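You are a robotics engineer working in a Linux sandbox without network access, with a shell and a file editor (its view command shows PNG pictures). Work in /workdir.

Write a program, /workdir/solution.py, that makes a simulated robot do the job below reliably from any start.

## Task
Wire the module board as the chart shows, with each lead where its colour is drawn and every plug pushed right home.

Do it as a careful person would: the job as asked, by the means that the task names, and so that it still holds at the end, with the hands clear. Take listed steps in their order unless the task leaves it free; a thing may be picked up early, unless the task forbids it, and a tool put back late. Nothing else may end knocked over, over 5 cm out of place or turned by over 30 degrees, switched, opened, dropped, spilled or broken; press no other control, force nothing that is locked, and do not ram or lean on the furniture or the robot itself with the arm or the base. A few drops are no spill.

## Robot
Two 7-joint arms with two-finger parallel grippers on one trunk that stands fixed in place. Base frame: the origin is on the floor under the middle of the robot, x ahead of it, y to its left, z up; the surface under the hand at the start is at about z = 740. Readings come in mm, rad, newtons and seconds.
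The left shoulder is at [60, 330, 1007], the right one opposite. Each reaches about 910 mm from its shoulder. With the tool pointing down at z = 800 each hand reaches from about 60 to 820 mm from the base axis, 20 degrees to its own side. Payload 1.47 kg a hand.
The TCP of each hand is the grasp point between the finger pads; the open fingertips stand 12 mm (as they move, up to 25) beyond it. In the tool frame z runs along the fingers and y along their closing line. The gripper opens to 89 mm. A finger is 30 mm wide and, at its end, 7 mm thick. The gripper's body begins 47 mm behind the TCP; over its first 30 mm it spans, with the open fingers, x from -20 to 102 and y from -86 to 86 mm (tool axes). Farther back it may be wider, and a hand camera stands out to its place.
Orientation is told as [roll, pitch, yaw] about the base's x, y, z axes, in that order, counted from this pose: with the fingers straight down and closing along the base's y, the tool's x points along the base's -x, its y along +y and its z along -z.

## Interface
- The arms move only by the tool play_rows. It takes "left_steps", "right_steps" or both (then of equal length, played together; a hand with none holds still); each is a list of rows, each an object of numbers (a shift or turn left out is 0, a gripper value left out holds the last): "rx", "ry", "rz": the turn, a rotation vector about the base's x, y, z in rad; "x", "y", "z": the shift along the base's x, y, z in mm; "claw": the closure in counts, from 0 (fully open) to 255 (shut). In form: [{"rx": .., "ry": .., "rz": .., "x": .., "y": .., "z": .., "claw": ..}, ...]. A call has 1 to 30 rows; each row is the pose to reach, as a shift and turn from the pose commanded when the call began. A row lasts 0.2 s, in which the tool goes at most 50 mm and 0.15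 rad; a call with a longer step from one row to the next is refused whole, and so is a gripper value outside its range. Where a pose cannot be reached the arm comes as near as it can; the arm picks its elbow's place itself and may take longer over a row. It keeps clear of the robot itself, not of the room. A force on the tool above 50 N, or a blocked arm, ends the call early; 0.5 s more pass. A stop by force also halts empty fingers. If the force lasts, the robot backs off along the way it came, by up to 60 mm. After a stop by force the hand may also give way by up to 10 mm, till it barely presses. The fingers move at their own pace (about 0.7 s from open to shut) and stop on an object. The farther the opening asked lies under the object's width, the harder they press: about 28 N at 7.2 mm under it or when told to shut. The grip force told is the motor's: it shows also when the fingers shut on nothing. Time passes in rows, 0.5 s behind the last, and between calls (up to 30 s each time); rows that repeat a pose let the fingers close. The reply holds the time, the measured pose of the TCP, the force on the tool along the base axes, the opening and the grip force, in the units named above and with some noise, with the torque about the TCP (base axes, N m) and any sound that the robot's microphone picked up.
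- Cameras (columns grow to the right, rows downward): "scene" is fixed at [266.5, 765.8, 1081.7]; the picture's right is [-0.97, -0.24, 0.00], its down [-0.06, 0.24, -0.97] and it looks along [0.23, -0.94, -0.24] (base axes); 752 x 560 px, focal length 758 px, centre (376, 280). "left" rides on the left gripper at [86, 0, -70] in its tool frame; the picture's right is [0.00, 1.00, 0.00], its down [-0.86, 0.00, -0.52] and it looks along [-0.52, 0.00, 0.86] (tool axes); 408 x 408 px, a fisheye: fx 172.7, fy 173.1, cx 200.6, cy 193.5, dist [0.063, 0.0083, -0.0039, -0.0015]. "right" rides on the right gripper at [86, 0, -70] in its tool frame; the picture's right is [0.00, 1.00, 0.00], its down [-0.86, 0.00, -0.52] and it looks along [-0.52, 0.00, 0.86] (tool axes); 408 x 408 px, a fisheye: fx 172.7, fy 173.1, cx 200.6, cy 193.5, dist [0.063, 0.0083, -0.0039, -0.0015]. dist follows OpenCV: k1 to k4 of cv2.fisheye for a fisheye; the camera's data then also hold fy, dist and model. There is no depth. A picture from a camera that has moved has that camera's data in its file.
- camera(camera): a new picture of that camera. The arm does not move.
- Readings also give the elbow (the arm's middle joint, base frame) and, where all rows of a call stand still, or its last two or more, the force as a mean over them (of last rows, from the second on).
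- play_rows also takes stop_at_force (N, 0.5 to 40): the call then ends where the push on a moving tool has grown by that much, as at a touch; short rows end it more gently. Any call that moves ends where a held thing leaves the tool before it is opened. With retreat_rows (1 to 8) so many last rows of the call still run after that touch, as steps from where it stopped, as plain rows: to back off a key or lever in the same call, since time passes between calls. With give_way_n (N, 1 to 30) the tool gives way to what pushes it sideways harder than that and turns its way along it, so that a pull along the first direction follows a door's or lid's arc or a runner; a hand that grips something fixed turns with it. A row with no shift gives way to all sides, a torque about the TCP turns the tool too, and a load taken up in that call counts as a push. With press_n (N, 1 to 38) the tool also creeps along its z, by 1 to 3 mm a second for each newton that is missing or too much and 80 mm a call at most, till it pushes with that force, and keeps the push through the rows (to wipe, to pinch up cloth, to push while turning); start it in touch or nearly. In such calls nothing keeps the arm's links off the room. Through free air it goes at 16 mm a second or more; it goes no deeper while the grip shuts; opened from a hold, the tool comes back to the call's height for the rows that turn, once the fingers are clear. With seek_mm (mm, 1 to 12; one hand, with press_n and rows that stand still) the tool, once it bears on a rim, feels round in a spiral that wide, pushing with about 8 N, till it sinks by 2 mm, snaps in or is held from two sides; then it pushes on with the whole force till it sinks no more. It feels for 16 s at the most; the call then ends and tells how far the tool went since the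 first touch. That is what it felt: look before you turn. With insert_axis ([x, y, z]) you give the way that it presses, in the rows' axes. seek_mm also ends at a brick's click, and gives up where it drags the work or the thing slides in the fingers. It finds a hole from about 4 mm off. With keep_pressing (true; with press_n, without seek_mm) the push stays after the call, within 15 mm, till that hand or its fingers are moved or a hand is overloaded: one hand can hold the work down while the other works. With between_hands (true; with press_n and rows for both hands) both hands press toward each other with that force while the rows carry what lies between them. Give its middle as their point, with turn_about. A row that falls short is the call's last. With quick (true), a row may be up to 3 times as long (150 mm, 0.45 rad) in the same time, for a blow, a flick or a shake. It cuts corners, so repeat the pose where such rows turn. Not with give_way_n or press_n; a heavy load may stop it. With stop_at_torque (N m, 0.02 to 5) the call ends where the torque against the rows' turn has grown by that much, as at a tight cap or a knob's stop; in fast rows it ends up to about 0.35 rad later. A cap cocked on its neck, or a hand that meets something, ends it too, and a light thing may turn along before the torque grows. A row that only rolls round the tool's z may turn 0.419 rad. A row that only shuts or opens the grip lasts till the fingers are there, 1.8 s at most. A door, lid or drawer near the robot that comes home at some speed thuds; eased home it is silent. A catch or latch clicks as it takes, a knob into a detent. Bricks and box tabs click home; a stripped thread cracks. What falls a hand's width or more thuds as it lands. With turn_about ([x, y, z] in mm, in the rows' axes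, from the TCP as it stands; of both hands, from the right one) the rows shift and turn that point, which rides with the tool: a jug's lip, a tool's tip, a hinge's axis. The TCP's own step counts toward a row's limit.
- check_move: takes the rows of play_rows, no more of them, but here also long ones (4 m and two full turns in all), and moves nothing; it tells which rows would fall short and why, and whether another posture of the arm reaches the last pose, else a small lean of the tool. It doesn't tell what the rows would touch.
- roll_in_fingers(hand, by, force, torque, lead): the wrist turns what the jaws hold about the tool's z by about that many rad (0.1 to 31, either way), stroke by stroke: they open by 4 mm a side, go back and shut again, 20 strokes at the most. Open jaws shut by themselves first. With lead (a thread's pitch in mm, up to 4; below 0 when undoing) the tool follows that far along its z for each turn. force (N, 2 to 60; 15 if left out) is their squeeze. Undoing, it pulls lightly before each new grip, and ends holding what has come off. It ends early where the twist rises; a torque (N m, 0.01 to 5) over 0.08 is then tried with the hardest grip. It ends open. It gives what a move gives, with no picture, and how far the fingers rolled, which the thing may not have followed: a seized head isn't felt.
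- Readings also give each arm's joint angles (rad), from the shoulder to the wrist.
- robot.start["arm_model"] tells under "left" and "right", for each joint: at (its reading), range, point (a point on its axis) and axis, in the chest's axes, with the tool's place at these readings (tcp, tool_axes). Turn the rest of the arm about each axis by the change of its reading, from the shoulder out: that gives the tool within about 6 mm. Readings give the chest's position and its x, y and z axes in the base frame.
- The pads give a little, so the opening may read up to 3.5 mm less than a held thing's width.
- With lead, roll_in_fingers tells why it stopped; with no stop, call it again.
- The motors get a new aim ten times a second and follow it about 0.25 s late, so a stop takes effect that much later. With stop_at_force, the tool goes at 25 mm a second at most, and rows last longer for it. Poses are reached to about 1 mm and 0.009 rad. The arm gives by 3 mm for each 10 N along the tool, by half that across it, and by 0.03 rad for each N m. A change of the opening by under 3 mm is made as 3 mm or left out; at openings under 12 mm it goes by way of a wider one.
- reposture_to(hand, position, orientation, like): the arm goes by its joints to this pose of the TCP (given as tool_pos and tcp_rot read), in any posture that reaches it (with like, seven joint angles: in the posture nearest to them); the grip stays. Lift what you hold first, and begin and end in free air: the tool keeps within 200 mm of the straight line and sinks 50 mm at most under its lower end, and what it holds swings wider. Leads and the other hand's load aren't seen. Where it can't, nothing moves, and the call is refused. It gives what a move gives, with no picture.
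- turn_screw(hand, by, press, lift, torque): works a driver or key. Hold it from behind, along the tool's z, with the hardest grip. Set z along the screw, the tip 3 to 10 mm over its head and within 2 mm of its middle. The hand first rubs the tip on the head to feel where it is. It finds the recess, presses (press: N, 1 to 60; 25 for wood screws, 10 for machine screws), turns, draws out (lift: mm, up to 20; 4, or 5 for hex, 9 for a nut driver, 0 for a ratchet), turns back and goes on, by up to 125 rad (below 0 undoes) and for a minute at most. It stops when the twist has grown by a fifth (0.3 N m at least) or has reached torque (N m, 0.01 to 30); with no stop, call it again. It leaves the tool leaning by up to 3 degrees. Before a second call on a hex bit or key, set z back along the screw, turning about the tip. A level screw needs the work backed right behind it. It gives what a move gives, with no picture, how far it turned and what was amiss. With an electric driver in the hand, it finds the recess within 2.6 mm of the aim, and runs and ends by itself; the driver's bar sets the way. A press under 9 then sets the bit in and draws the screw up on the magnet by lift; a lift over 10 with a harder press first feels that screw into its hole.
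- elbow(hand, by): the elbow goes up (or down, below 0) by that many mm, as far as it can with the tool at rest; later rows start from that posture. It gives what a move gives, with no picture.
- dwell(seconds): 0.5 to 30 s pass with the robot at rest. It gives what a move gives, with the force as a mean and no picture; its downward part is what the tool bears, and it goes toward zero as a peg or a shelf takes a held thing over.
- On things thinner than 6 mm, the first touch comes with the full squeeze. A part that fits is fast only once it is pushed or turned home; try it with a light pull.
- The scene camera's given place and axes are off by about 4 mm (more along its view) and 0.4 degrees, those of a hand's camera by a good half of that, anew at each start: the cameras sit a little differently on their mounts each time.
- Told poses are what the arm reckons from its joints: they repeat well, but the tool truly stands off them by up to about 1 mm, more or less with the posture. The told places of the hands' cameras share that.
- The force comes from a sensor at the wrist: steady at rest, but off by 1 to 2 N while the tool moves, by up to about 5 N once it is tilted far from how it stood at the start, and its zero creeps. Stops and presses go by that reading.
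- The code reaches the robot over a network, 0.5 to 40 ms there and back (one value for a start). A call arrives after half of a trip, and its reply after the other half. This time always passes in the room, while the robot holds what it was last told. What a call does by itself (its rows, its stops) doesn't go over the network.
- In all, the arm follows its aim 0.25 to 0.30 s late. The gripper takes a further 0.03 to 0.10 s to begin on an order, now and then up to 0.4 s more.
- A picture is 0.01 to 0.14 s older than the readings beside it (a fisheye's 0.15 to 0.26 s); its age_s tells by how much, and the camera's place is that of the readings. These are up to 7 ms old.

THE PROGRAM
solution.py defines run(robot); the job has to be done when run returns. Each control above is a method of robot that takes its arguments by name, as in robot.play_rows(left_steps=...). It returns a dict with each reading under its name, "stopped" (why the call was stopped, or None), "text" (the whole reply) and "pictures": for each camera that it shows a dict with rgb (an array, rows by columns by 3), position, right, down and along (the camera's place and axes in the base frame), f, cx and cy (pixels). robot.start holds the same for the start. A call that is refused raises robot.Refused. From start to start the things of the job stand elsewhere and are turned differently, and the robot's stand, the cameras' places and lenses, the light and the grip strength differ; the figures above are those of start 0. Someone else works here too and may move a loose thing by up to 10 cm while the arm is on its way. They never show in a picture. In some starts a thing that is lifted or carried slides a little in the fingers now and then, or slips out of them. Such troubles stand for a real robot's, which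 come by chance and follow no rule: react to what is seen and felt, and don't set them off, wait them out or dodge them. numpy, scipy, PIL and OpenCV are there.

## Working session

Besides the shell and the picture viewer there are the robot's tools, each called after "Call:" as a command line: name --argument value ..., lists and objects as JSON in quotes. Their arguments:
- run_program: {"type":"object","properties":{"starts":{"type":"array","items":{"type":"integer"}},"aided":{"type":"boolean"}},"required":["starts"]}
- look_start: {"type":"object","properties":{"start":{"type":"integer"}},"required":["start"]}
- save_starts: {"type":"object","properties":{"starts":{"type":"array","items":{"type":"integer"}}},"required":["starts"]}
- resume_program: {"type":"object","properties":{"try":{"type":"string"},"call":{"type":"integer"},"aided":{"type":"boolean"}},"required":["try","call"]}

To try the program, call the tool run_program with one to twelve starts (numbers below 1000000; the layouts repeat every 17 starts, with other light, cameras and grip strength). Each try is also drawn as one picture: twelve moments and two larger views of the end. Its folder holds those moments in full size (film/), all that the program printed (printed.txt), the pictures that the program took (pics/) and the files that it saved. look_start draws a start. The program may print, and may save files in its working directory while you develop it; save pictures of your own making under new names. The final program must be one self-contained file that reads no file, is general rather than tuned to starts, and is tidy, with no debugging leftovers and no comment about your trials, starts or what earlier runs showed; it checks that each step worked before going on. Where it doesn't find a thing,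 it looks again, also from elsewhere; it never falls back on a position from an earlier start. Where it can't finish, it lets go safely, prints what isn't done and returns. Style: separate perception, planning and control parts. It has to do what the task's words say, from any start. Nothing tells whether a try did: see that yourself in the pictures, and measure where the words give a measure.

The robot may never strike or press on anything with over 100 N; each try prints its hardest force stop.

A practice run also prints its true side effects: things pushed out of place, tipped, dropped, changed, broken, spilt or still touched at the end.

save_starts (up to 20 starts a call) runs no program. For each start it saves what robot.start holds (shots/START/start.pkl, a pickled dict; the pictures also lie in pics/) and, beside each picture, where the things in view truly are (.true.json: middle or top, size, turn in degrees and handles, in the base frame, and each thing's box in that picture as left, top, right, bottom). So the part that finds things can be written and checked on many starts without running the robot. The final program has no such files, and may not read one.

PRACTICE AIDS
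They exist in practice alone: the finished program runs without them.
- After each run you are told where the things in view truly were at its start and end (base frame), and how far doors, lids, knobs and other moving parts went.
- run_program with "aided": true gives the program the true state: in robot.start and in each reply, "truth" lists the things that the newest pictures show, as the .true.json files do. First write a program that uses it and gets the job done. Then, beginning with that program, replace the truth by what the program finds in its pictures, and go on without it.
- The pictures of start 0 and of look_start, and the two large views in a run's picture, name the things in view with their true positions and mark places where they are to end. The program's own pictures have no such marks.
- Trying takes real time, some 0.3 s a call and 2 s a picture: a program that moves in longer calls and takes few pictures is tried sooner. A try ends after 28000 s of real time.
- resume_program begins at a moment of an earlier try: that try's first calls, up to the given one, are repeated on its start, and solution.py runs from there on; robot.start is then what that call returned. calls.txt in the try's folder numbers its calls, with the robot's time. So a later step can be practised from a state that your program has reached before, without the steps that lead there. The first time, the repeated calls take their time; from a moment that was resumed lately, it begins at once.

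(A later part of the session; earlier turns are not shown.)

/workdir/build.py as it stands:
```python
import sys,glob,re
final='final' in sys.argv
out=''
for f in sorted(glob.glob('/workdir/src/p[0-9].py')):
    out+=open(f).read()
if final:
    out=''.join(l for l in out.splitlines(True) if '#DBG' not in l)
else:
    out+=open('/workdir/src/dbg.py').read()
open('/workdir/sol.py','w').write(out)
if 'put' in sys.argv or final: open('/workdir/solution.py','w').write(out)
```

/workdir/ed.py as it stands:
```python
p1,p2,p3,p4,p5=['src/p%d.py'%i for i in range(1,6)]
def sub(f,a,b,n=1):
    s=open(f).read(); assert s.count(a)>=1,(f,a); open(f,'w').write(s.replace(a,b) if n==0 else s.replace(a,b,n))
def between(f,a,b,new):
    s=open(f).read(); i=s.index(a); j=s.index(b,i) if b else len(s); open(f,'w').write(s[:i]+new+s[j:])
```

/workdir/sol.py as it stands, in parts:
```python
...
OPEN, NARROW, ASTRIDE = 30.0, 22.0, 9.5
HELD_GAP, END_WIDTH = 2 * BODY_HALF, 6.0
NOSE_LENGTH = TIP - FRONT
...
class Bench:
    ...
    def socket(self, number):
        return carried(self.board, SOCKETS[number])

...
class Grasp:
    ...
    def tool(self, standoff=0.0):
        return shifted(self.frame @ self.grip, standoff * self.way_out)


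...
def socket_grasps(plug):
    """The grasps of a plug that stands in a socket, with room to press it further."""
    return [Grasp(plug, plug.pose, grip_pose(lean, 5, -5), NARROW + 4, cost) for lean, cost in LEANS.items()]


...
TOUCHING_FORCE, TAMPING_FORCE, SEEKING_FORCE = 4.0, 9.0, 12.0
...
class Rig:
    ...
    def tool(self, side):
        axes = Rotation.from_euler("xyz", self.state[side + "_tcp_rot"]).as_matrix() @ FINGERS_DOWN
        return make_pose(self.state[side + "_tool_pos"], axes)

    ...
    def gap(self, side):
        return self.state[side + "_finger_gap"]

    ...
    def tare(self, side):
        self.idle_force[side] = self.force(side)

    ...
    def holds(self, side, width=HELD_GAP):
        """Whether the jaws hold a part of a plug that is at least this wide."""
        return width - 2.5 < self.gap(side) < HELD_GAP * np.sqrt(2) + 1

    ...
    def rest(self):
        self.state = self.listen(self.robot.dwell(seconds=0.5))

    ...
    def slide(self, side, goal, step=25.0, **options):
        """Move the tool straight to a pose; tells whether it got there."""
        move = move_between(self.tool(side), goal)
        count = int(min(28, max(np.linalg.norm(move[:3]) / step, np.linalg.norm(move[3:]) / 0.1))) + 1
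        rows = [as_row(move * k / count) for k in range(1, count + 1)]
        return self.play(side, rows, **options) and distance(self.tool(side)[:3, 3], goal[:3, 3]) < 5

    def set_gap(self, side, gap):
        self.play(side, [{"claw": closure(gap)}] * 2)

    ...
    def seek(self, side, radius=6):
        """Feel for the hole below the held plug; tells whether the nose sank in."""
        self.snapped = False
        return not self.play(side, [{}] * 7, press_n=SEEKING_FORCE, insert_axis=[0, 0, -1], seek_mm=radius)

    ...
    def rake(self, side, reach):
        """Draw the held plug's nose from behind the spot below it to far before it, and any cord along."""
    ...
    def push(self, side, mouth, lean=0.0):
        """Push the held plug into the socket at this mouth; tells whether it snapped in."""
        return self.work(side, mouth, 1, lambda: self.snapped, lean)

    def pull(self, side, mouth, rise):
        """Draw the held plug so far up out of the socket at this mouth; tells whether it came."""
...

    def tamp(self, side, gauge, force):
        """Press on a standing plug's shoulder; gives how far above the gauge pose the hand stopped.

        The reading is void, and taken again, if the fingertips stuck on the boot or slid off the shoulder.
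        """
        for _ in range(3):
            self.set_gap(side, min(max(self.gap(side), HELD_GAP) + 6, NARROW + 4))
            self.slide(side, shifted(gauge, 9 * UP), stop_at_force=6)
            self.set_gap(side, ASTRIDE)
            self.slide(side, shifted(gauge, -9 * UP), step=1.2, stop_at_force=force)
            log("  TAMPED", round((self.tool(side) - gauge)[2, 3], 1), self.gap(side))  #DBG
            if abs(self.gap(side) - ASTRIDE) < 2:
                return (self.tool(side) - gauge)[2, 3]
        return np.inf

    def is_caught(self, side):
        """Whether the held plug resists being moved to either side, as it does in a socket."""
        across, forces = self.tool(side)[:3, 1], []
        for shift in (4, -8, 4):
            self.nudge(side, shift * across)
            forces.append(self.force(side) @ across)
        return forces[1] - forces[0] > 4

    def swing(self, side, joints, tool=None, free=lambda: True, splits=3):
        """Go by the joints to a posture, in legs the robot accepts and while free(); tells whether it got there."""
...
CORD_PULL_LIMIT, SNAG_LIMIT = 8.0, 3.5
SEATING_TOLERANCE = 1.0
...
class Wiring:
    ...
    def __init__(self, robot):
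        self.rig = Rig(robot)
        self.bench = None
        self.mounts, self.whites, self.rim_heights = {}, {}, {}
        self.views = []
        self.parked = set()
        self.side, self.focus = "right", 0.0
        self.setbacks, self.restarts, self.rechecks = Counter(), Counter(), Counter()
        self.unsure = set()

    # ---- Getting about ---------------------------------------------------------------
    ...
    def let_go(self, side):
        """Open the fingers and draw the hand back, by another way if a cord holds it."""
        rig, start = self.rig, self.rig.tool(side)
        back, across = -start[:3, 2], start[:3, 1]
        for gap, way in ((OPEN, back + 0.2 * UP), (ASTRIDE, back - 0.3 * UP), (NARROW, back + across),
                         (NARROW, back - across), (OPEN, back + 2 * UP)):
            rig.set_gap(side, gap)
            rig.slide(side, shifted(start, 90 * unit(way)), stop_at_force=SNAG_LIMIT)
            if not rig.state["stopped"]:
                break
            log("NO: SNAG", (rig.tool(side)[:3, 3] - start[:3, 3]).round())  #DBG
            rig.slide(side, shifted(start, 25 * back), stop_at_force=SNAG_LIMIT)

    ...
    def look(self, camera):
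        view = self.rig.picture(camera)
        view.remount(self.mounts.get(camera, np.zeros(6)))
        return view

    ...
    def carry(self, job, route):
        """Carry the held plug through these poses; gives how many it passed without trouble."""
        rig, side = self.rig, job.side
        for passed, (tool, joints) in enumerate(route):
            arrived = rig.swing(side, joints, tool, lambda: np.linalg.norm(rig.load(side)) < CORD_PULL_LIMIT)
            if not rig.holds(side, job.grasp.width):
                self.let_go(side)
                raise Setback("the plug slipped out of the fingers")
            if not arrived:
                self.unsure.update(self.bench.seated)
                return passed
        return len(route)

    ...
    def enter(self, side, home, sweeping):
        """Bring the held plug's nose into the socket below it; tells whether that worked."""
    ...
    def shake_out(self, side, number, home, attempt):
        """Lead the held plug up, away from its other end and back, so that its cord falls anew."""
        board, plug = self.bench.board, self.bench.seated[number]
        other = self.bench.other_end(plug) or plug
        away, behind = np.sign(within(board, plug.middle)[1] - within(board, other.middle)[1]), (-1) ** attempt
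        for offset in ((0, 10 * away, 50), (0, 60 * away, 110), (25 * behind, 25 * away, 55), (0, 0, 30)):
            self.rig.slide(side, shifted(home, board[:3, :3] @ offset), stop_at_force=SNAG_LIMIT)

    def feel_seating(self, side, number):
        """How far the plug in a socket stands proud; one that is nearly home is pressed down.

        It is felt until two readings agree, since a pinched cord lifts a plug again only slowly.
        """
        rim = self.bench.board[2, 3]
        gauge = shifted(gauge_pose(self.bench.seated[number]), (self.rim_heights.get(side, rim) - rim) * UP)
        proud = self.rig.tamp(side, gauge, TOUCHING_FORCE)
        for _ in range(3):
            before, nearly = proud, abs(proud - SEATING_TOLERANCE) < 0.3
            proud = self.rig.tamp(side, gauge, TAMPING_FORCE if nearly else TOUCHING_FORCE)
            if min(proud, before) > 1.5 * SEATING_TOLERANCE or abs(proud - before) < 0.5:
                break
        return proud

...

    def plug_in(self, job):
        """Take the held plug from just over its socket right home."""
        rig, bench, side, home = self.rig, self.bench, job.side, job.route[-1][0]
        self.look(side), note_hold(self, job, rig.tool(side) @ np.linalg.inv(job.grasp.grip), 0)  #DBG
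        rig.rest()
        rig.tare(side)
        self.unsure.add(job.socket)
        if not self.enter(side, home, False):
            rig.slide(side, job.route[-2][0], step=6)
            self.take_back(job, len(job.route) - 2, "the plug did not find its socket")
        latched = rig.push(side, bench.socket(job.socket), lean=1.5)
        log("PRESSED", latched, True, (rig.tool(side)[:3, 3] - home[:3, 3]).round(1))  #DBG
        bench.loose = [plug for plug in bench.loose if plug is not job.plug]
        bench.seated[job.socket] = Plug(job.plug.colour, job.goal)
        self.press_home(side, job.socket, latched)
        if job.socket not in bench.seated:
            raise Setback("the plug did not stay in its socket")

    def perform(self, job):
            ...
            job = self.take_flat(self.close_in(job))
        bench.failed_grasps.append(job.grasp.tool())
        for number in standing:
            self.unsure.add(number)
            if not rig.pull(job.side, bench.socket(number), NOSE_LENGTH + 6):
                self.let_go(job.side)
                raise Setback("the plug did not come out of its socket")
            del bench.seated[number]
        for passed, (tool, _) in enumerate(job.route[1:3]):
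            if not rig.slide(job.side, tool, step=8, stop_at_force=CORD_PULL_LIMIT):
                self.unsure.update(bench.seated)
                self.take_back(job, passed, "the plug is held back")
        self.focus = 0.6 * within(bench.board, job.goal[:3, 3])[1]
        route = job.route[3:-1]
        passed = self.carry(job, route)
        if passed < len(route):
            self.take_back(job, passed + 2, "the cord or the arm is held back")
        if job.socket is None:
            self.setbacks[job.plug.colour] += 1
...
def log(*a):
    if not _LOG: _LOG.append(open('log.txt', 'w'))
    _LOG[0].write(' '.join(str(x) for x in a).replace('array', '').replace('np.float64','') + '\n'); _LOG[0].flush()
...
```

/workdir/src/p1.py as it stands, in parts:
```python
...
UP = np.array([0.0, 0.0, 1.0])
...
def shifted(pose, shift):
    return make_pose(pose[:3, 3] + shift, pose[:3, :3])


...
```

View /workdir/v/m.png

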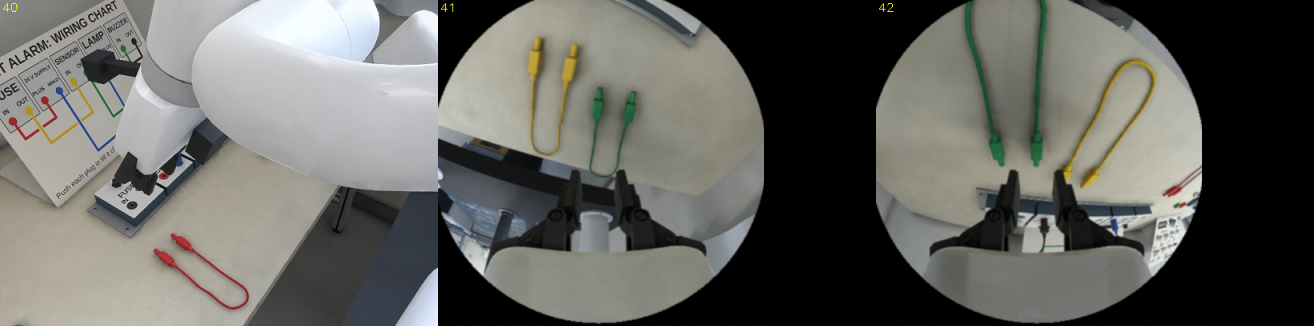

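```bash
cd /workdir; grep -h "out of reach" runs/036_start29/log.txt | head -2 | cut -c1-600; grep -l "out of reach, appr" runs/03[26]*/log.txt | xargs grep -c "out of reach, appr"; cat > e41.py <<'E'
from ed import *
between(p4,'    def tamp(','    def is_caught(','''    def tamp(self, side, gauge, force):
        """Press on a standing plug's shoulder; gives how far above the gauge pose the hand stopped.

        It gives None if the fingertips stuck on the boot or a cord, or slid off the shoulder.
        """
        self.set_gap(side, min(max(self.gap(side), HELD_GAP) + 6, NARROW + 4))
        self.slide(side, shifted(gauge, 9 * UP), stop_at_force=6)
        self.set_gap(side, ASTRIDE)
        self.slide(side, shifted(gauge, -9 * UP), step=1.2, stop_at_force=force)
        log("  TAMPED", round((self.tool(side) - gauge)[2, 3], 1), self.gap(side))  #DBG
        return (self.tool(side) - gauge)[2, 3] if abs(self.gap(side) - ASTRIDE) < 1.7 else None

''')
between(p5,'        proud = self.rig.tamp(side, gauge, TOUCHING_FORCE)','    def plug_in(','''        last = None
        for _ in range(6):
            nearly = last is not None and abs(last - SEATING_TOLERANCE) < 0.3
            proud = self.rig.tamp(side, gauge, TAMPING_FORCE if nearly else TOUCHING_FORCE)
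            if proud is None:
                continue
            if last is not None and (min(proud, last) > 1.5 * SEATING_TOLERANCE or abs(proud - last) < 0.5):
                return proud
            last = proud
        return np.inf if last is None else last

    def grip_afresh(self, side, grasp):
        """Close the fingers on a standing plug; tells whether it is there."""
        rig = self.rig
        rig.set_gap(side, grasp.opening)
        rig.slide(side, grasp.tool(), step=5, stop_at_force=10)
        rig.rest()
        rig.tare(side)
        rig.set_gap(side, 0)
        rig.snapped = False
        return rig.holds(side)

    def clear_under(self, side, number, home, attempt):
        """Clear the socket under the held plug of cords and enter it again, or else lay the plug down."""
        rig = self.rig
        log("NO: CURE")  #DBG
        self.look("scene"), self.look(side)  #DBG
        rig.rake(side, 55 + 8 * attempt)
        self.look("scene"), self.look(side)  #DBG
        self.shake_out(side, number, home, attempt)
        if self.enter(side, home, True):
            return True
        rig.slide(side, shifted(home, 30 * UP - 90 * self.bench.board[:3, 0]))
        rig.slide(side, shifted(rig.tool(side), -60 * UP), step=5, stop_at_force=4)
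        return False

    def press_home(self, side, number, latched):
        """See that the plug in a socket is right home, and let go of it.

        A plug that has not latched is gripped afresh and pushed again, as is one that was home before.
        Any other that stands proud has a cord under it, and is taken out while the socket is cleared.
        """
        rig, plug, mouth = self.rig, self.bench.seated[number], self.bench.socket(number)
        grasp, present, home = socket_grasps(plug)[0], True, False
        for attempt in range(7):
            proud = self.feel_seating(side, number) if latched else np.inf
            present, home = proud > -2 * SEATING_TOLERANCE, proud < SEATING_TOLERANCE
            if home or attempt == 6 or not (present := self.grip_afresh(side, grasp)):
                break
            if plug in self.proven:
                log("NO: SHOVE")  #DBG
                if home := not rig.push(side, mouth):
                    break
                self.proven.remove(plug)
            elif not latched and attempt % 3 < 2:
                rig.pull(side, mouth, 2.5)
                rig.seek(side)
                latched = rig.push(side, mouth)
            elif not rig.pull(side, mouth, NOSE_LENGTH + 6):
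                log("NO: stuck")  #DBG
                latched = True
            elif present := self.clear_under(side, number, grasp.tool(), attempt):
                latched = rig.push(side, mouth)
            else:
                break
        self.unsure.add(number)
        if not present:
            log("NO PLUG in", number, rig.gap(side))  #DBG
            del self.bench.seated[number]
        elif home:
            self.unsure.remove(number)
            self.proven.add(plug)
        self.let_go(side)

''')
sub(p5,'        self.unsure = set()\n','        self.unsure, self.proven = set(), set()\n')
sub(p5,'''            rig.slide(side, shifted(start, 25 * back)''','''            self.unsure.update(self.bench.seated)
            rig.slide(side, shifted(start, 25 * back)''')
sub(p5,'''        for passed, (tool, _) in enumerate(job.route[1:3]):
            if not rig.slide(job.side, tool, step=8, stop_at_force=CORD_PULL_LIMIT):
''','''        for passed, (tool, joints) in enumerate(job.route[1:3]):
            lifted = rig.slide(job.side, tool, step=8, stop_at_force=CORD_PULL_LIMIT)
            if not lifted and (rig.state["stopped"] or not rig.swing(job.side, joints, tool)):
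''')
E
python3 e41.py; python3 build.py put; grep -n "class Plug" -B1 -A12 src/p2.py src/p1.py | head -30; grep -n "stopped" runs/036_start29/calls.txt | head -3
```

```text
   t=477.9 r rows6 [ 426.5 -192.9  788.3] F [ 0.3  0.8 -0.4] gap 13.9 q [-2.24 -0.05  2.72  2.82  0.45 -0.12  2.89] {'stop_at_force': 8.0} el [ 115. -295. 1297.] right hand out of reach, approached as far as the arm can: row 3 (row 3: the arm can't take that pose from this posture; short by 4.0 mm and 0.0 rad)
   t=481.6 r rows4 [ 420.9 -193.8  787.9] F [ 0.5  0.8 -0.1] gap 29.9 q [-2.04 -0.05  2.59  2.81  0.69 -0.11  2.7 ] {'stop_at_force': 3.5} el [ 111. -290. 1297.] right hand out of reach, approached as far as the arm can: row 1 (row 1: the arm can't take that pose from this posture; short by 9.0 mm and 0.0 rad)
4
src/p1.py-155-@dataclass(eq=False)
src/p1.py:156:class Plug:
src/p1.py-157-    colour: str
src/p1.py-158-    pose: np.ndarray
src/p1.py-159-    match: float = 1.0
src/p1.py-160-
src/p1.py-161-    @property
src/p1.py-162-    def middle(self):
src/p1.py-163-        return self.pose[:3, 3]
src/p1.py-164-
src/p1.py-165-    @property
src/p1.py-166-    def axis(self):
src/p1.py-167-        return self.pose[:3, 0]
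src/p1.py-168-
```

Call:
run_program --starts '[34,35,36,37,38,39,40,41,42,43,44,45]' --aided true

```text
start 34: the program ran to its end; ended at 1003 s after 677 calls; force stops 0; side effects: none; picture: runs/037_start34/film.png
truly, at the start (base frame, mm): red lead middle [431.0, 213.0, 743.0]; red plug middle [535.0, 213.0, 747.0], turned -103.0 degrees; red plug middle [524.0, 168.0, 747.0], turned -103.0 degrees; yellow lead middle [456.0, -147.0, 743.0]; yellow plug middle [559.0, -138.0, 747.0], turned -98.0 degrees; yellow plug middle [553.0, -184.0, 747.0], turned -98.0 degrees; green lead middle [430.0, -316.0, 743.0]; green plug middle [500.0, -241.0, 747.0], turned -56.0 degrees; green plug middle [526.0, -279.0, 747.0], turned -56.0 degrees; black lead middle [425.0, 76.0, 743.0]; black plug middle [521.0, 112.0, 747.0], turned -83.0 degrees; black plug middle [527.0, 66.0, 747.0], turned -83.0 degrees; blue lead middle [463.0, -2.0, 743.0]; blue plug middle [565.0, 8.0, 747.0], turned -97.0 degrees; blue plug middle [559.0, -37.0, 747.0], turned -97.0 degrees
truly, at the end (base frame, mm): red lead middle [695.0, 115.0, 868.0]; red plug middle [652.0, 72.0, 788.0], turned 91.0 degrees; red plug middle [652.0, 170.0, 788.0], turned 75.0 degrees; yellow lead middle [655.0, 29.0, 805.0]; yellow plug middle [652.0, -26.0, 788.0], turned 75.0 degrees; yellow plug middle [652.0, 122.0, 788.0], turned 91.0 degrees; green lead middle [666.0, -141.0, 829.0]; green plug middle [652.0, -222.0, 788.0], turned 90.0 degrees; green plug middle [652.0, -74.0, 788.0], turned 90.0 degrees; black lead middle [662.0, -214.0, 816.0]; black plug middle [652.0, -270.0, 788.0], turned -149.0 degrees; black plug middle [652.0, -172.0, 788.0], turned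 90.0 degrees; blue lead middle [682.0, -50.0, 856.0]; blue plug middle [652.0, 24.0, 788.0], turned 89.0 degrees; blue plug middle [652.0, -124.0, 788.0], turned 90.0 degrees; spacer pillar middle [447.0, 475.0, 762.0], turned -90.0 degrees
The board is wired, with every plug home.

start 35: the program ran to its end; ended at 1462 s after 956 calls; force stops 0; side effects: none; picture: runs/037_start35/film.png
truly, at the start (base frame, mm): red lead middle [400.0, 339.0, 743.0]; red plug middle [503.0, 342.0, 747.0], turned -101.0 degrees; red plug middle [494.0, 297.0, 747.0], turned -101.0 degrees; yellow lead middle [456.0, 50.0, 743.0]; yellow plug middle [557.0, 31.0, 747.0], turned -110.0 degrees; yellow plug middle [540.0, -11.0, 747.0], turned -114.0 degrees; green lead middle [407.0, -72.0, 743.0]; green plug middle [509.0, -66.0, 747.0], turned -100.0 degrees; green plug middle [501.0, -112.0, 747.0], turned -100.0 degrees; black lead middle [443.0, 190.0, 743.0]; black plug middle [540.0, 225.0, 747.0], turned -83.0 degrees; black plug middle [545.0, 179.0, 747.0], turned -83.0 degrees; blue lead middle [426.0, 148.0, 745.0]; blue plug middle [531.0, 131.0, 747.0], turned -106.0 degrees; blue plug middle [509.0, 98.0, 747.0], turned -108.0 degrees; wiring chart middle [890.0, -2.0, 873.0], turned -81.0 degrees
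truly, at the end (base frame, mm): red lead middle [680.0, 275.0, 880.0]; red plug middle [652.0, 222.0, 788.0], turned 88.0 degrees; red plug middle [652.0, 320.0, 788.0], turned 105.0 degrees; yellow lead middle [652.0, 171.0, 816.0]; yellow plug middle [652.0, 124.0, 788.0], turned 105.0 degrees; yellow plug middle [652.0, 272.0, 788.0], turned -92.0 degrees; green lead middle [693.0, 3.0, 863.0]; green plug middle [652.0, -72.0, 788.0], turned 90.0 degrees; green plug middle [652.0, 76.0, 788.0], turned 91.0 degrees; black lead middle [690.0, -76.0, 872.0]; black plug middle [652.0, -120.0, 788.0], turned 91.0 degrees; black plug middle [652.0, -22.0, 788.0], turned 75.0 degrees; blue lead middle [638.0, 86.0, 805.0]; blue plug middle [652.0, 174.0, 788.0], turned 96.0 degrees; blue plug middle [652.0, 26.0, 788.0], turned 106.0 degrees
The board is wired, with every plug home.

start 36: the program ran to its end; ended at 1244 s after 799 calls; force stops 0; side effects: none; picture: runs/037_start36/film.png
truly, at the start (base frame, mm): red lead middle [382.0, 270.0, 743.0]; red plug middle [485.0, 275.0, 747.0], turned -100.0 degrees; red plug middle [477.0, 230.0, 747.0], turned -100.0 degrees; yellow lead middle [361.0, -34.0, 743.0]; yellow plug middle [462.0, -11.0, 747.0], turned -91.0 degrees; yellow plug middle [462.0, -57.0, 747.0], turned -90.0 degrees; green lead middle [332.0, -157.0, 743.0]; green plug middle [427.0, -119.0, 747.0], turned -81.0 degrees; green plug middle [434.0, -164.0, 747.0], turned -81.0 degrees; black lead middle [370.0, 178.0, 743.0]; black plug middle [472.0, 181.0, 747.0], turned -101.0 degrees; black plug middle [463.0, 136.0, 747.0], turned -101.0 degrees; blue lead middle [406.0, 13.0, 744.0]; blue plug middle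 [480.0, 84.0, 747.0], turned -59.0 degrees; blue plug middle [504.0, 44.0, 747.0], turned -60.0 degrees
truly, at the end (base frame, mm): red lead middle [648.0, 222.0, 860.0]; red plug middle [602.0, 270.0, 788.0], turned -73.0 degrees; red plug middle [602.0, 172.0, 788.0], turned 106.0 degrees; yellow lead middle [604.0, 122.0, 819.0]; yellow plug middle [602.0, 222.0, 788.0], turned -166.0 degrees; yellow plug middle [602.0, 74.0, 788.0], turned 89.0 degrees; green lead middle [632.0, -44.0, 865.0]; green plug middle [602.0, 26.0, 788.0], turned 179.0 degrees; green plug middle [602.0, -122.0, 788.0], turned 121.0 degrees; black lead middle [631.0, -125.0, 867.0]; black plug middle [602.0, -72.0, 789.0], turned 89.0 degrees; black plug middle [602.0, -170.0, 788.0], turned 91.0 degrees; blue lead middle [610.0, 63.0, 806.0]; blue plug middle [602.0, 124.0, 788.0], turned 90.0 degrees; blue plug middle [602.0, -24.0, 788.0], turned 2.0 degrees; spacer pillar middle [397.0, 575.0, 762.0], turned -90.0 degrees
The board is wired, with every plug home.

start 37: the program ran to its end; ended at 882 s after 577 calls; force stops 0; side effects: none; picture: runs/037_start37/film.png
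truly, at the start (base frame, mm): red lead middle [361.0, 349.0, 743.0]; red plug middle [463.0, 334.0, 747.0], turned -111.0 degrees; red plug middle [447.0, 291.0, 747.0], turned -111.0 degrees; yellow lead middle [354.0, -18.0, 743.0]; yellow plug middle [445.0, 30.0, 747.0], turned -75.0 degrees; yellow plug middle [457.0, -14.0, 747.0], turned -75.0 degrees; green lead middle [407.0, -161.0, 743.0]; green plug middle [498.0, -112.0, 747.0], turned -74.0 degrees; green plug middle [510.0, -156.0, 747.0], turned -74.0 degrees; black lead middle [414.0, 268.0, 743.0]; black plug middle [514.0, 239.0, 747.0], turned -122.0 degrees; black plug middle [490.0, 200.0, 747.0], turned -122.0 degrees; blue lead middle [381.0, 140.0, 743.0]; blue plug middle [484.0, 144.0, 747.0], turned -101.0 degrees; blue plug middle [475.0, 99.0, 747.0], turned -101.0 degrees
truly, at the end (base frame, mm): red lead middle [644.0, 263.0, 859.0]; red plug middle [602.0, 320.0, 788.0], turned 60.0 degrees; red plug middle [602.0, 222.0, 788.0], turned 16.0 degrees; yellow lead middle [640.0, 196.0, 837.0]; yellow plug middle [602.0, 272.0, 788.0], turned 90.0 degrees; yellow plug middle [602.0, 124.0, 788.0], turned 106.0 degrees; green lead middle [633.0, 6.0, 872.0]; green plug middle [602.0, -72.0, 788.0], turned 120.0 degrees; green plug middle [602.0, 76.0, 788.0], turned 90.0 degrees; black lead middle [613.0, -52.0, 814.0]; black plug middle [602.0, -22.0, 788.0], turned 91.0 degrees; black plug middle [602.0, -120.0, 788.0], turned 16.0 degrees; blue lead middle [646.0, 88.0, 822.0]; blue plug middle [602.0, 174.0, 788.0], turned 179.0 degrees; blue plug middle [602.0, 26.0, 788.0], turned 89.0 degrees; spacer pillar middle [397.0, 625.0, 762.0], turned -90.0 degrees
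The board is wired, with every plug home.

start 38: the program ran to its end; ended at 1664 s after 1068 calls; force stops 0; side effects: none; picture: runs/037_start38/film.png
truly, at the start (base frame, mm): red lead middle [377.0, 221.0, 743.0]; red plug middle [468.0, 271.0, 747.0], turned -74.0 degrees; red plug middle [480.0, 227.0, 747.0], turned -74.0 degrees; yellow lead middle [455.0, -105.0, 743.0]; yellow plug middle [533.0, -38.0, 747.0], turned -63.0 degrees; yellow plug middle [555.0, -79.0, 747.0], turned -63.0 degrees; green lead middle [374.0, -147.0, 744.0]; green plug middle [469.0, -106.0, 747.0], turned -80.0 degrees; green plug middle [477.0, -151.0, 747.0], turned -79.0 degrees; black lead middle [429.0, 194.0, 744.0]; black plug middle [530.0, 176.0, 747.0], turned -113.0 degrees; black plug middle [512.0, 134.0, 747.0], turned -113.0 degrees; blue lead middle [462.0, 30.0, 743.0]; blue plug middle [560.0, 60.0, 747.0], turned -86.0 degrees; blue plug middle [563.0, 14.0, 747.0], turned -86.0 degrees
truly, at the end (base frame, mm): red lead middle [648.0, 194.0, 808.0]; red plug middle [652.0, 270.0, 788.0], turned 166.0 degrees; red plug middle [652.0, 172.0, 788.0], turned 106.0 degrees; yellow lead middle [658.0, 124.0, 824.0]; yellow plug middle [652.0, 74.0, 788.0], turned -90.0 degrees; yellow plug middle [652.0, 221.0, 788.0], turned 74.0 degrees; green lead middle [645.0, -68.0, 809.0]; green plug middle [652.0, -122.0, 788.0], turned 74.0 degrees; green plug middle [652.0, 26.0, 789.0], turned 8.0 degrees; black lead middle [660.0, -91.0, 816.0]; black plug middle [652.0, -72.0, 788.0], turned 91.0 degrees; black plug middle [652.0, -170.0, 788.0], turned 0.0 degrees; blue lead middle [632.0, 79.0, 808.0]; blue plug middle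 [652.0, 124.0, 788.0], turned 94.0 degrees; blue plug middle [652.0, -24.0, 788.0], turned 91.0 degrees; spacer pillar middle [447.0, 575.0, 762.0], turned -90.0 degrees
The red plug in socket 1 from the left may not be right home.
The yellow plug in socket 2 from the left may not be right home.
The red plug in socket 3 from the left may not be right home.
The blue plug in socket 4 from the left may not be right home.
The yellow plug in socket 5 from the left may not be right home.
The green plug in socket 6 from the left may not be right home.
The blue plug in socket 7 from the left may not be right home.
The black plug in socket 8 from the left may not be right home.
The green plug in socket 9 from the left may not be right home.
The black plug in socket 10 from the left may not be right home.

start 39: the program ran to its end; ended at 983 s after 648 calls; force stops 0; side effects: none; picture: runs/037_start39/film.png
truly, at the start (base frame, mm): red lead middle [419.0, 220.0, 743.0]; red plug middle [515.0, 180.0, 747.0], turned -126.0 degrees; red plug middle [488.0, 143.0, 747.0], turned -126.0 degrees; yellow lead middle [424.0, -142.0, 743.0]; yellow plug middle [527.0, -139.0, 747.0], turned -101.0 degrees; yellow plug middle [518.0, -184.0, 747.0], turned -101.0 degrees; green lead middle [463.0, -281.0, 743.0]; green plug middle [562.0, -255.0, 747.0], turned -88.0 degrees; green plug middle [564.0, -300.0, 747.0], turned -88.0 degrees; black lead middle [430.0, 65.0, 743.0]; black plug middle [532.0, 63.0, 747.0], turned -105.0 degrees; black plug middle [521.0, 18.0, 747.0], turned -105.0 degrees; blue lead middle [415.0, -41.0, 743.0]; blue plug middle [517.0, -28.0, 747.0], turned -95.0 degrees; blue plug middle [513.0, -73.0, 747.0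], turned -95.0 degrees
truly, at the end (base frame, mm): red lead middle [694.0, 129.0, 868.0]; red plug middle [652.0, 72.0, 788.0], turned 105.0 degrees; red plug middle [652.0, 170.0, 788.0], turned 104.0 degrees; yellow lead middle [661.0, 35.0, 818.0]; yellow plug middle [652.0, -26.0, 788.0], turned 89.0 degrees; yellow plug middle [652.0, 122.0, 788.0], turned -2.0 degrees; green lead middle [664.0, -138.0, 809.0]; green plug middle [652.0, -222.0, 788.0], turned 105.0 degrees; green plug middle [652.0, -74.0, 788.0], turned 90.0 degrees; black lead middle [658.0, -189.0, 824.0]; black plug middle [652.0, -172.0, 788.0], turned 90.0 degrees; black plug middle [652.0, -270.0, 788.0], turned 0.0 degrees; blue lead middle [696.0, -59.0, 822.0]; blue plug middle [652.0, 24.0, 788.0], turned 179.0 degrees; blue plug middle [652.0, -124.0, 788.0], turned 90.0 degrees; spacer pillar middle [447.0, 475.0, 762.0], turned -90.0 degrees
The board is wired, with every plug home.

start 40: the program ran to its end; ended at 892 s after 593 calls; force stops 0; side effects: none; picture: runs/037_start40/film.png
truly, at the start (base frame, mm): red lead middle [371.0, 322.0, 743.0]; red plug middle [474.0, 331.0, 747.0], turned -98.0 degrees; red plug middle [467.0, 285.0, 747.0], turned -98.0 degrees; yellow lead middle [384.0, -25.0, 745.0]; yellow plug middle [480.0, 20.0, 747.0], turned -77.0 degrees; yellow plug middle [484.0, -25.0, 747.0], turned -76.0 degrees; green lead middle [401.0, -92.0, 744.0]; green plug middle [501.0, -112.0, 747.0], turned -114.0 degrees; green plug middle [484.0, -155.0, 747.0], turned -116.0 degrees; black lead middle [378.0, 212.0, 743.0]; black plug middle [481.0, 214.0, 747.0], turned -102.0 degrees; black plug middle [472.0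, 169.0, 747.0], turned -102.0 degrees; blue lead middle [409.0, 73.0, 743.0]; blue plug middle [501.0, 120.0, 747.0], turned -76.0 degrees; blue plug middle [512.0, 76.0, 747.0], turned -76.0 degrees; wiring chart middle [828.0, -11.0, 873.0], turned -96.0 degrees
truly, at the end (base frame, mm): red lead middle [639.0, 273.0, 875.0]; red plug middle [602.0, 222.0, 788.0], turned 105.0 degrees; red plug middle [603.0, 320.0, 788.0], turned 59.0 degrees; yellow lead middle [610.0, 188.0, 818.0]; yellow plug middle [602.0, 124.0, 788.0], turned 106.0 degrees; yellow plug middle [602.0, 272.0, 788.0], turned 29.0 degrees; green lead middle [647.0, -9.0, 826.0]; green plug middle [602.0, -72.0, 788.0], turned 74.0 degrees; green plug middle [602.0, 76.0, 788.0], turned 15.0 degrees; black lead middle [601.0, -108.0, 829.0]; black plug middle [602.0, -22.0, 788.0], turned 164.0 degrees; black plug middle [602.0, -120.0, 788.0], turned 91.0 degrees; blue lead middle [605.0, 82.0, 812.0]; blue plug middle [602.0, 174.0, 788.0], turned -166.0 degrees; blue plug middle [602.0, 26.0, 788.0], turned 90.0 degrees; spacer pillar middle [397.0, 625.0, 762.0], turned -90.0 degrees
The board is wired, with every plug home.

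start 41: the program ran to its end; ended at 1449 s after 926 calls; force stops 0; side effects: none; picture: runs/037_start41/film.png
truly, at the start (base frame, mm): red lead middle [518.0, 297.0, 743.0]; red plug middle [620.0, 312.0, 747.0], turned -95.0 degrees; red plug middle [617.0, 266.0, 747.0], turned -95.0 degrees; yellow lead middle [460.0, -5.0, 743.0]; yellow plug middle [562.0, 10.0, 747.0], turned -95.0 degrees; yellow plug middle [559.0, -36.0, 747.0], turned -95.0 degrees; green lead middle [512.0, -167.0, 743.0]; green plug middle [598.0, -111.0, 747.0], turned -70.0 degrees; green plug middle [614.0, -154.0, 747.0], turned -70.0 degrees; black lead middle [471.0, 234.0, 743.0]; black plug middle [573.0, 226.0, 747.0], turned -108.0 degrees; black plug middle [559.0, 182.0, 747.0], turned -108.0 degrees; blue lead middle [482.0, 127.0, 743.0]; blue plug middle [584.0, 115.0, 747.0], turned -110.0 degrees; blue plug middle [568.0, 72.0, 747.0], turned -110.0 degrees; spacer pillar middle [497.0, 625.0, 762.0], turned -90.0 degrees
truly, at the end (base frame, mm): red lead middle [737.0, 275.0, 876.0]; red plug middle [702.0, 222.0, 788.0], turned 105.0 degrees; red plug middle [702.0, 320.0, 788.0], turned 90.0 degrees; yellow lead middle [688.0, 190.0, 812.0]; yellow plug middle [702.0, 124.0, 788.0], turned 75.0 degrees; yellow plug middle [703.0, 272.0, 788.0], turned -6.0 degrees; green lead middle [724.0, 0.0, 861.0]; green plug middle [702.0, 76.0, 788.0], turned 89.0 degrees; green plug middle [702.0, -72.0, 788.0], turned 90.0 degrees; black lead middle [705.0, -46.0, 815.0]; black plug middle [702.0, -22.0, 788.0], turned 87.0 degrees; black plug middle [702.0, -120.0, 788.0], turned 91.0 degrees; blue lead middle [723.0, 99.0, 862.0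]; blue plug middle [702.0, 174.0, 788.0], turned 88.0 degrees; blue plug middle [702.0, 26.0, 788.0], turned 89.0 degrees
The board is wired, with every plug home.

start 42: the program ran to its end; ended at 1540 s after 973 calls; force stops 0; side effects: none; picture: runs/037_start42/film.png
truly, at the start (base frame, mm): red lead middle [447.0, 304.0, 743.0]; red plug middle [543.0, 341.0, 747.0], turned -82.0 degrees; red plug middle [549.0, 295.0, 747.0], turned -82.0 degrees; yellow lead middle [403.0, 31.0, 757.0]; yellow plug middle [504.0, 18.0, 747.0], turned -165.0 degrees; yellow plug middle [491.0, -13.0, 748.0], turned -28.0 degrees; green lead middle [435.0, -85.0, 743.0]; green plug middle [537.0, -92.0, 747.0], turned -105.0 degrees; green plug middle [525.0, -135.0, 747.0], turned -107.0 degrees; black lead middle [422.0, 234.0, 743.0]; black plug middle [523.0, 255.0, 747.0], turned -91.0 degrees; black plug middle [521.0, 209.0, 747.0], turned -91.0 degrees; blue lead middle [432.0, 98.0, 743.0]; blue plug middle [529.0, 133.0, 747.0], turned -83.0 degrees; blue plug middle [535.0, 87.0, 747.0], turned -83.0 degrees; spacer pillar middle [447.0, 625.0, 762.0], turned -90.0 degrees
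truly, at the end (base frame, mm): red lead middle [692.0, 278.0, 869.0]; red plug middle [652.0, 222.0, 788.0], turned 121.0 degrees; red plug middle [652.0, 320.0, 788.0], turned 121.0 degrees; yellow lead middle [655.0, 191.0, 822.0]; yellow plug middle [652.0, 272.0, 789.0], turned -78.0 degrees; yellow plug middle [652.0, 124.0, 788.0], turned 91.0 degrees; green lead middle [691.0, 3.0, 865.0]; green plug middle [652.0, -72.0, 788.0], turned 90.0 degrees; green plug middle [652.0, 76.0, 788.0], turned 90.0 degrees; black lead middle [666.0, -62.0, 817.0]; black plug middle [652.0, -120.0, 788.0], turned -180.0 degrees; black plug middle [652.0, -22.0, 788.0], turned 91.0 degrees; blue lead middle [674.0, 100.0, 862.0]; blue plug middle [652.0, 174.0, 788.0], turned 90.0 degrees; blue plug middle [652.0, 26.0, 788.0], turned 91.0 degrees; spacer pillar middle [447.0, 625.0, 762.0], turned -90.0 degrees
The red plug in socket 1 from the left may not be right home.
The yellow plug in socket 2 from the left may not be right home.

start 43: the program ran to its end; ended at 1355 s after 848 calls; force stops 0; side effects: none; picture: runs/037_start43/film.png
truly, at the start (base frame, mm): red lead middle [473.0, 228.0, 743.0]; red plug middle [573.0, 202.0, 747.0], turned -117.0 degrees; red plug middle [552.0, 162.0, 747.0], turned -117.0 degrees; yellow lead middle [474.0, -139.0, 743.0]; yellow plug middle [576.0, -122.0, 747.0], turned -93.0 degrees; yellow plug middle [573.0, -168.0, 747.0], turned -93.0 degrees; green lead middle [401.0, -268.0, 743.0]; green plug middle [493.0, -222.0, 747.0], turned -76.0 degrees; green plug middle [503.0, -267.0, 747.0], turned -76.0 degrees; black lead middle [425.0, 67.0, 743.0]; black plug middle [520.0,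 108.0, 747.0], turned -80.0 degrees; black plug middle [528.0, 62.0, 747.0], turned -80.0 degrees; blue lead middle [427.0, -6.0, 743.0]; blue plug middle [529.0, -17.0, 747.0], turned -109.0 degrees; blue plug middle [514.0, -60.0, 747.0], turned -109.0 degrees
truly, at the end (base frame, mm): red lead middle [703.0, 116.0, 842.0]; red plug middle [653.0, 170.0, 788.0], turned 166.0 degrees; red plug middle [652.0, 72.0, 788.0], turned 106.0 degrees; yellow lead middle [652.0, 49.0, 810.0]; yellow plug middle [652.0, -26.0, 788.0], turned 179.0 degrees; yellow plug middle [652.0, 122.0, 788.0], turned 1.0 degrees; green lead middle [678.0, -154.0, 822.0]; green plug middle [652.0, -74.0, 788.0], turned 75.0 degrees; green plug middle [652.0, -222.0, 788.0], turned 105.0 degrees; black lead middle [660.0, -219.0, 818.0]; black plug middle [652.0, -270.0, 788.0], turned -179.0 degrees; black plug middle [652.0, -172.0, 788.0], turned 89.0 degrees; blue lead middle [687.0, -51.0, 842.0]; blue plug middle [652.0, 24.0, 788.0], turned 90.0 degrees; blue plug middle [652.0, -124.0, 788.0], turned 90.0 degrees; spacer pillar middle [447.0, 475.0, 762.0], turned -90.0 degrees
The board is wired, with every plug home.

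start 44: the program ran to its end; ended at 860 s after 580 calls; force stops 0; side effects: none; picture: runs/037_start44/film.png
truly, at the start (base frame, mm): red lead middle [473.0, 167.0, 743.0]; red plug middle [573.0, 144.0, 747.0], turned -115.0 degrees; red plug middle [554.0, 103.0, 747.0], turned -115.0 degrees; yellow lead middle [476.0, -155.0, 743.0]; yellow plug middle [576.0, -180.0, 747.0], turned -116.0 degrees; yellow plug middle [556.0, -219.0, 747.0], turned -117.0 degrees; green lead middle [456.0, -314.0, 743.0]; green plug middle [557.0, -296.0, 747.0], turned -93.0 degrees; green plug middle [555.0, -342.0, 747.0], turned -93.0 degrees; black lead middle [478.0, -18.0, 743.0]; black plug middle [565.0, 36.0, 747.0], turned -70.0 degrees; black plug middle [581.0, -7.0, 747.0], turned -72.0 degrees; blue lead middle [505.0, -57.0, 745.0]; blue plug middle [613.0, -66.0, 747.0], turned -102.0 degrees; blue plug middle [588.0, -111.0, 747.0], turned -108.0 degrees; spacer pillar middle [497.0, 425.0, 762.0], turned -90.0 degrees
truly, at the end (base frame, mm): red lead middle [745.0, 74.0, 869.0]; red plug middle [702.0, 22.0, 788.0], turned 91.0 degrees; red plug middle [702.0, 120.0, 788.0], turned 91.0 degrees; yellow lead middle [713.0, -18.0, 824.0]; yellow plug middle [702.0, -76.0, 788.0], turned 90.0 degrees; yellow plug middle [702.0, 72.0, 788.0], turned 0.0 degrees; green lead middle [739.0, -193.0, 867.0]; green plug middle [702.0, -272.0, 788.0], turned 121.0 degrees; green plug middle [702.0, -124.0, 788.0], turned 90.0 degrees; black lead middle [750.0, -269.0, 849.0]; black plug middle [702.0, -222.0, 788.0], turned 75.0 degrees; black plug middle [702.0, -320.0, 788.0], turned 16.0 degrees; blue lead middle [702.0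, -79.0, 813.0]; blue plug middle [702.0, -26.0, 788.0], turned 90.0 degrees; blue plug middle [702.0, -174.0, 788.0], turned 1.0 degrees; spacer pillar middle [497.0, 425.0, 762.0], turned -90.0 degrees
The board is wired, with every plug home.

start 45: the program ran to its end; ended at 1546 s after 1000 calls; force stops 0; side effects: none; picture: runs/037_start45/film.png
truly, at the start (base frame, mm): red lead middle [533.0, 303.0, 743.0]; red plug middle [636.0, 294.0, 747.0], turned -108.0 degrees; red plug middle [622.0, 250.0, 747.0], turned -108.0 degrees; yellow lead middle [521.0, -61.0, 743.0]; yellow plug middle [625.0, -66.0, 747.0], turned -108.0 degrees; yellow plug middle [611.0, -111.0, 747.0], turned -105.0 degrees; green lead middle [471.0, -215.0, 743.0]; green plug middle [558.0, -160.0, 747.0], turned -71.0 degrees; green plug middle [573.0, -203.0, 747.0], turned -71.0 degrees; black lead middle [517.0, 140.0, 743.0]; black plug middle [618.0, 124.0, 747.0], turned -112.0 degrees; black plug middle [601.0, 81.0, 747.0], turned -112.0 degrees; blue lead middle [521.0, 4.0, 743.0]; blue plug middle [619.0, 33.0, 747.0], turned -85.0 degrees; blue plug middle [624.0, -12.0, 747.0], turned -90.0 degrees
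truly, at the end (base frame, mm): red lead middle [747.0, 161.0, 821.0]; red plug middle [702.0, 220.0, 788.0], turned -180.0 degrees; red plug middle [702.0, 122.0, 788.0], turned 106.0 degrees; yellow lead middle [704.0, 87.0, 805.0]; yellow plug middle [702.0, 24.0, 788.0], turned 90.0 degrees; yellow plug middle [702.0, 172.0, 788.0], turned 90.0 degrees; green lead middle [702.0, -113.0, 812.0]; green plug middle [702.0, -24.0, 788.0], turned -166.0 degrees; green plug middle [702.0, -172.0, 788.0], turned 75.0 degrees; black lead middle [709.0, -175.0, 812.0]; black plug middle [702.0, -220.0, 788.0], turned 138.0 degrees; black plug middle [702.0, -122.0, 788.0], turned 1.0 degrees; blue lead middle [695.0, 20.0, 805.0]; blue plug middle [702.0, 74.0, 788.0], turned 91.0 degrees; blue plug middle [702.0, -74.0, 788.0], turned 3.0 degrees; spacer pillar middle [497.0, 525.0, 762.0], turned -90.0 degrees
The board is wired, with every plug home.
```

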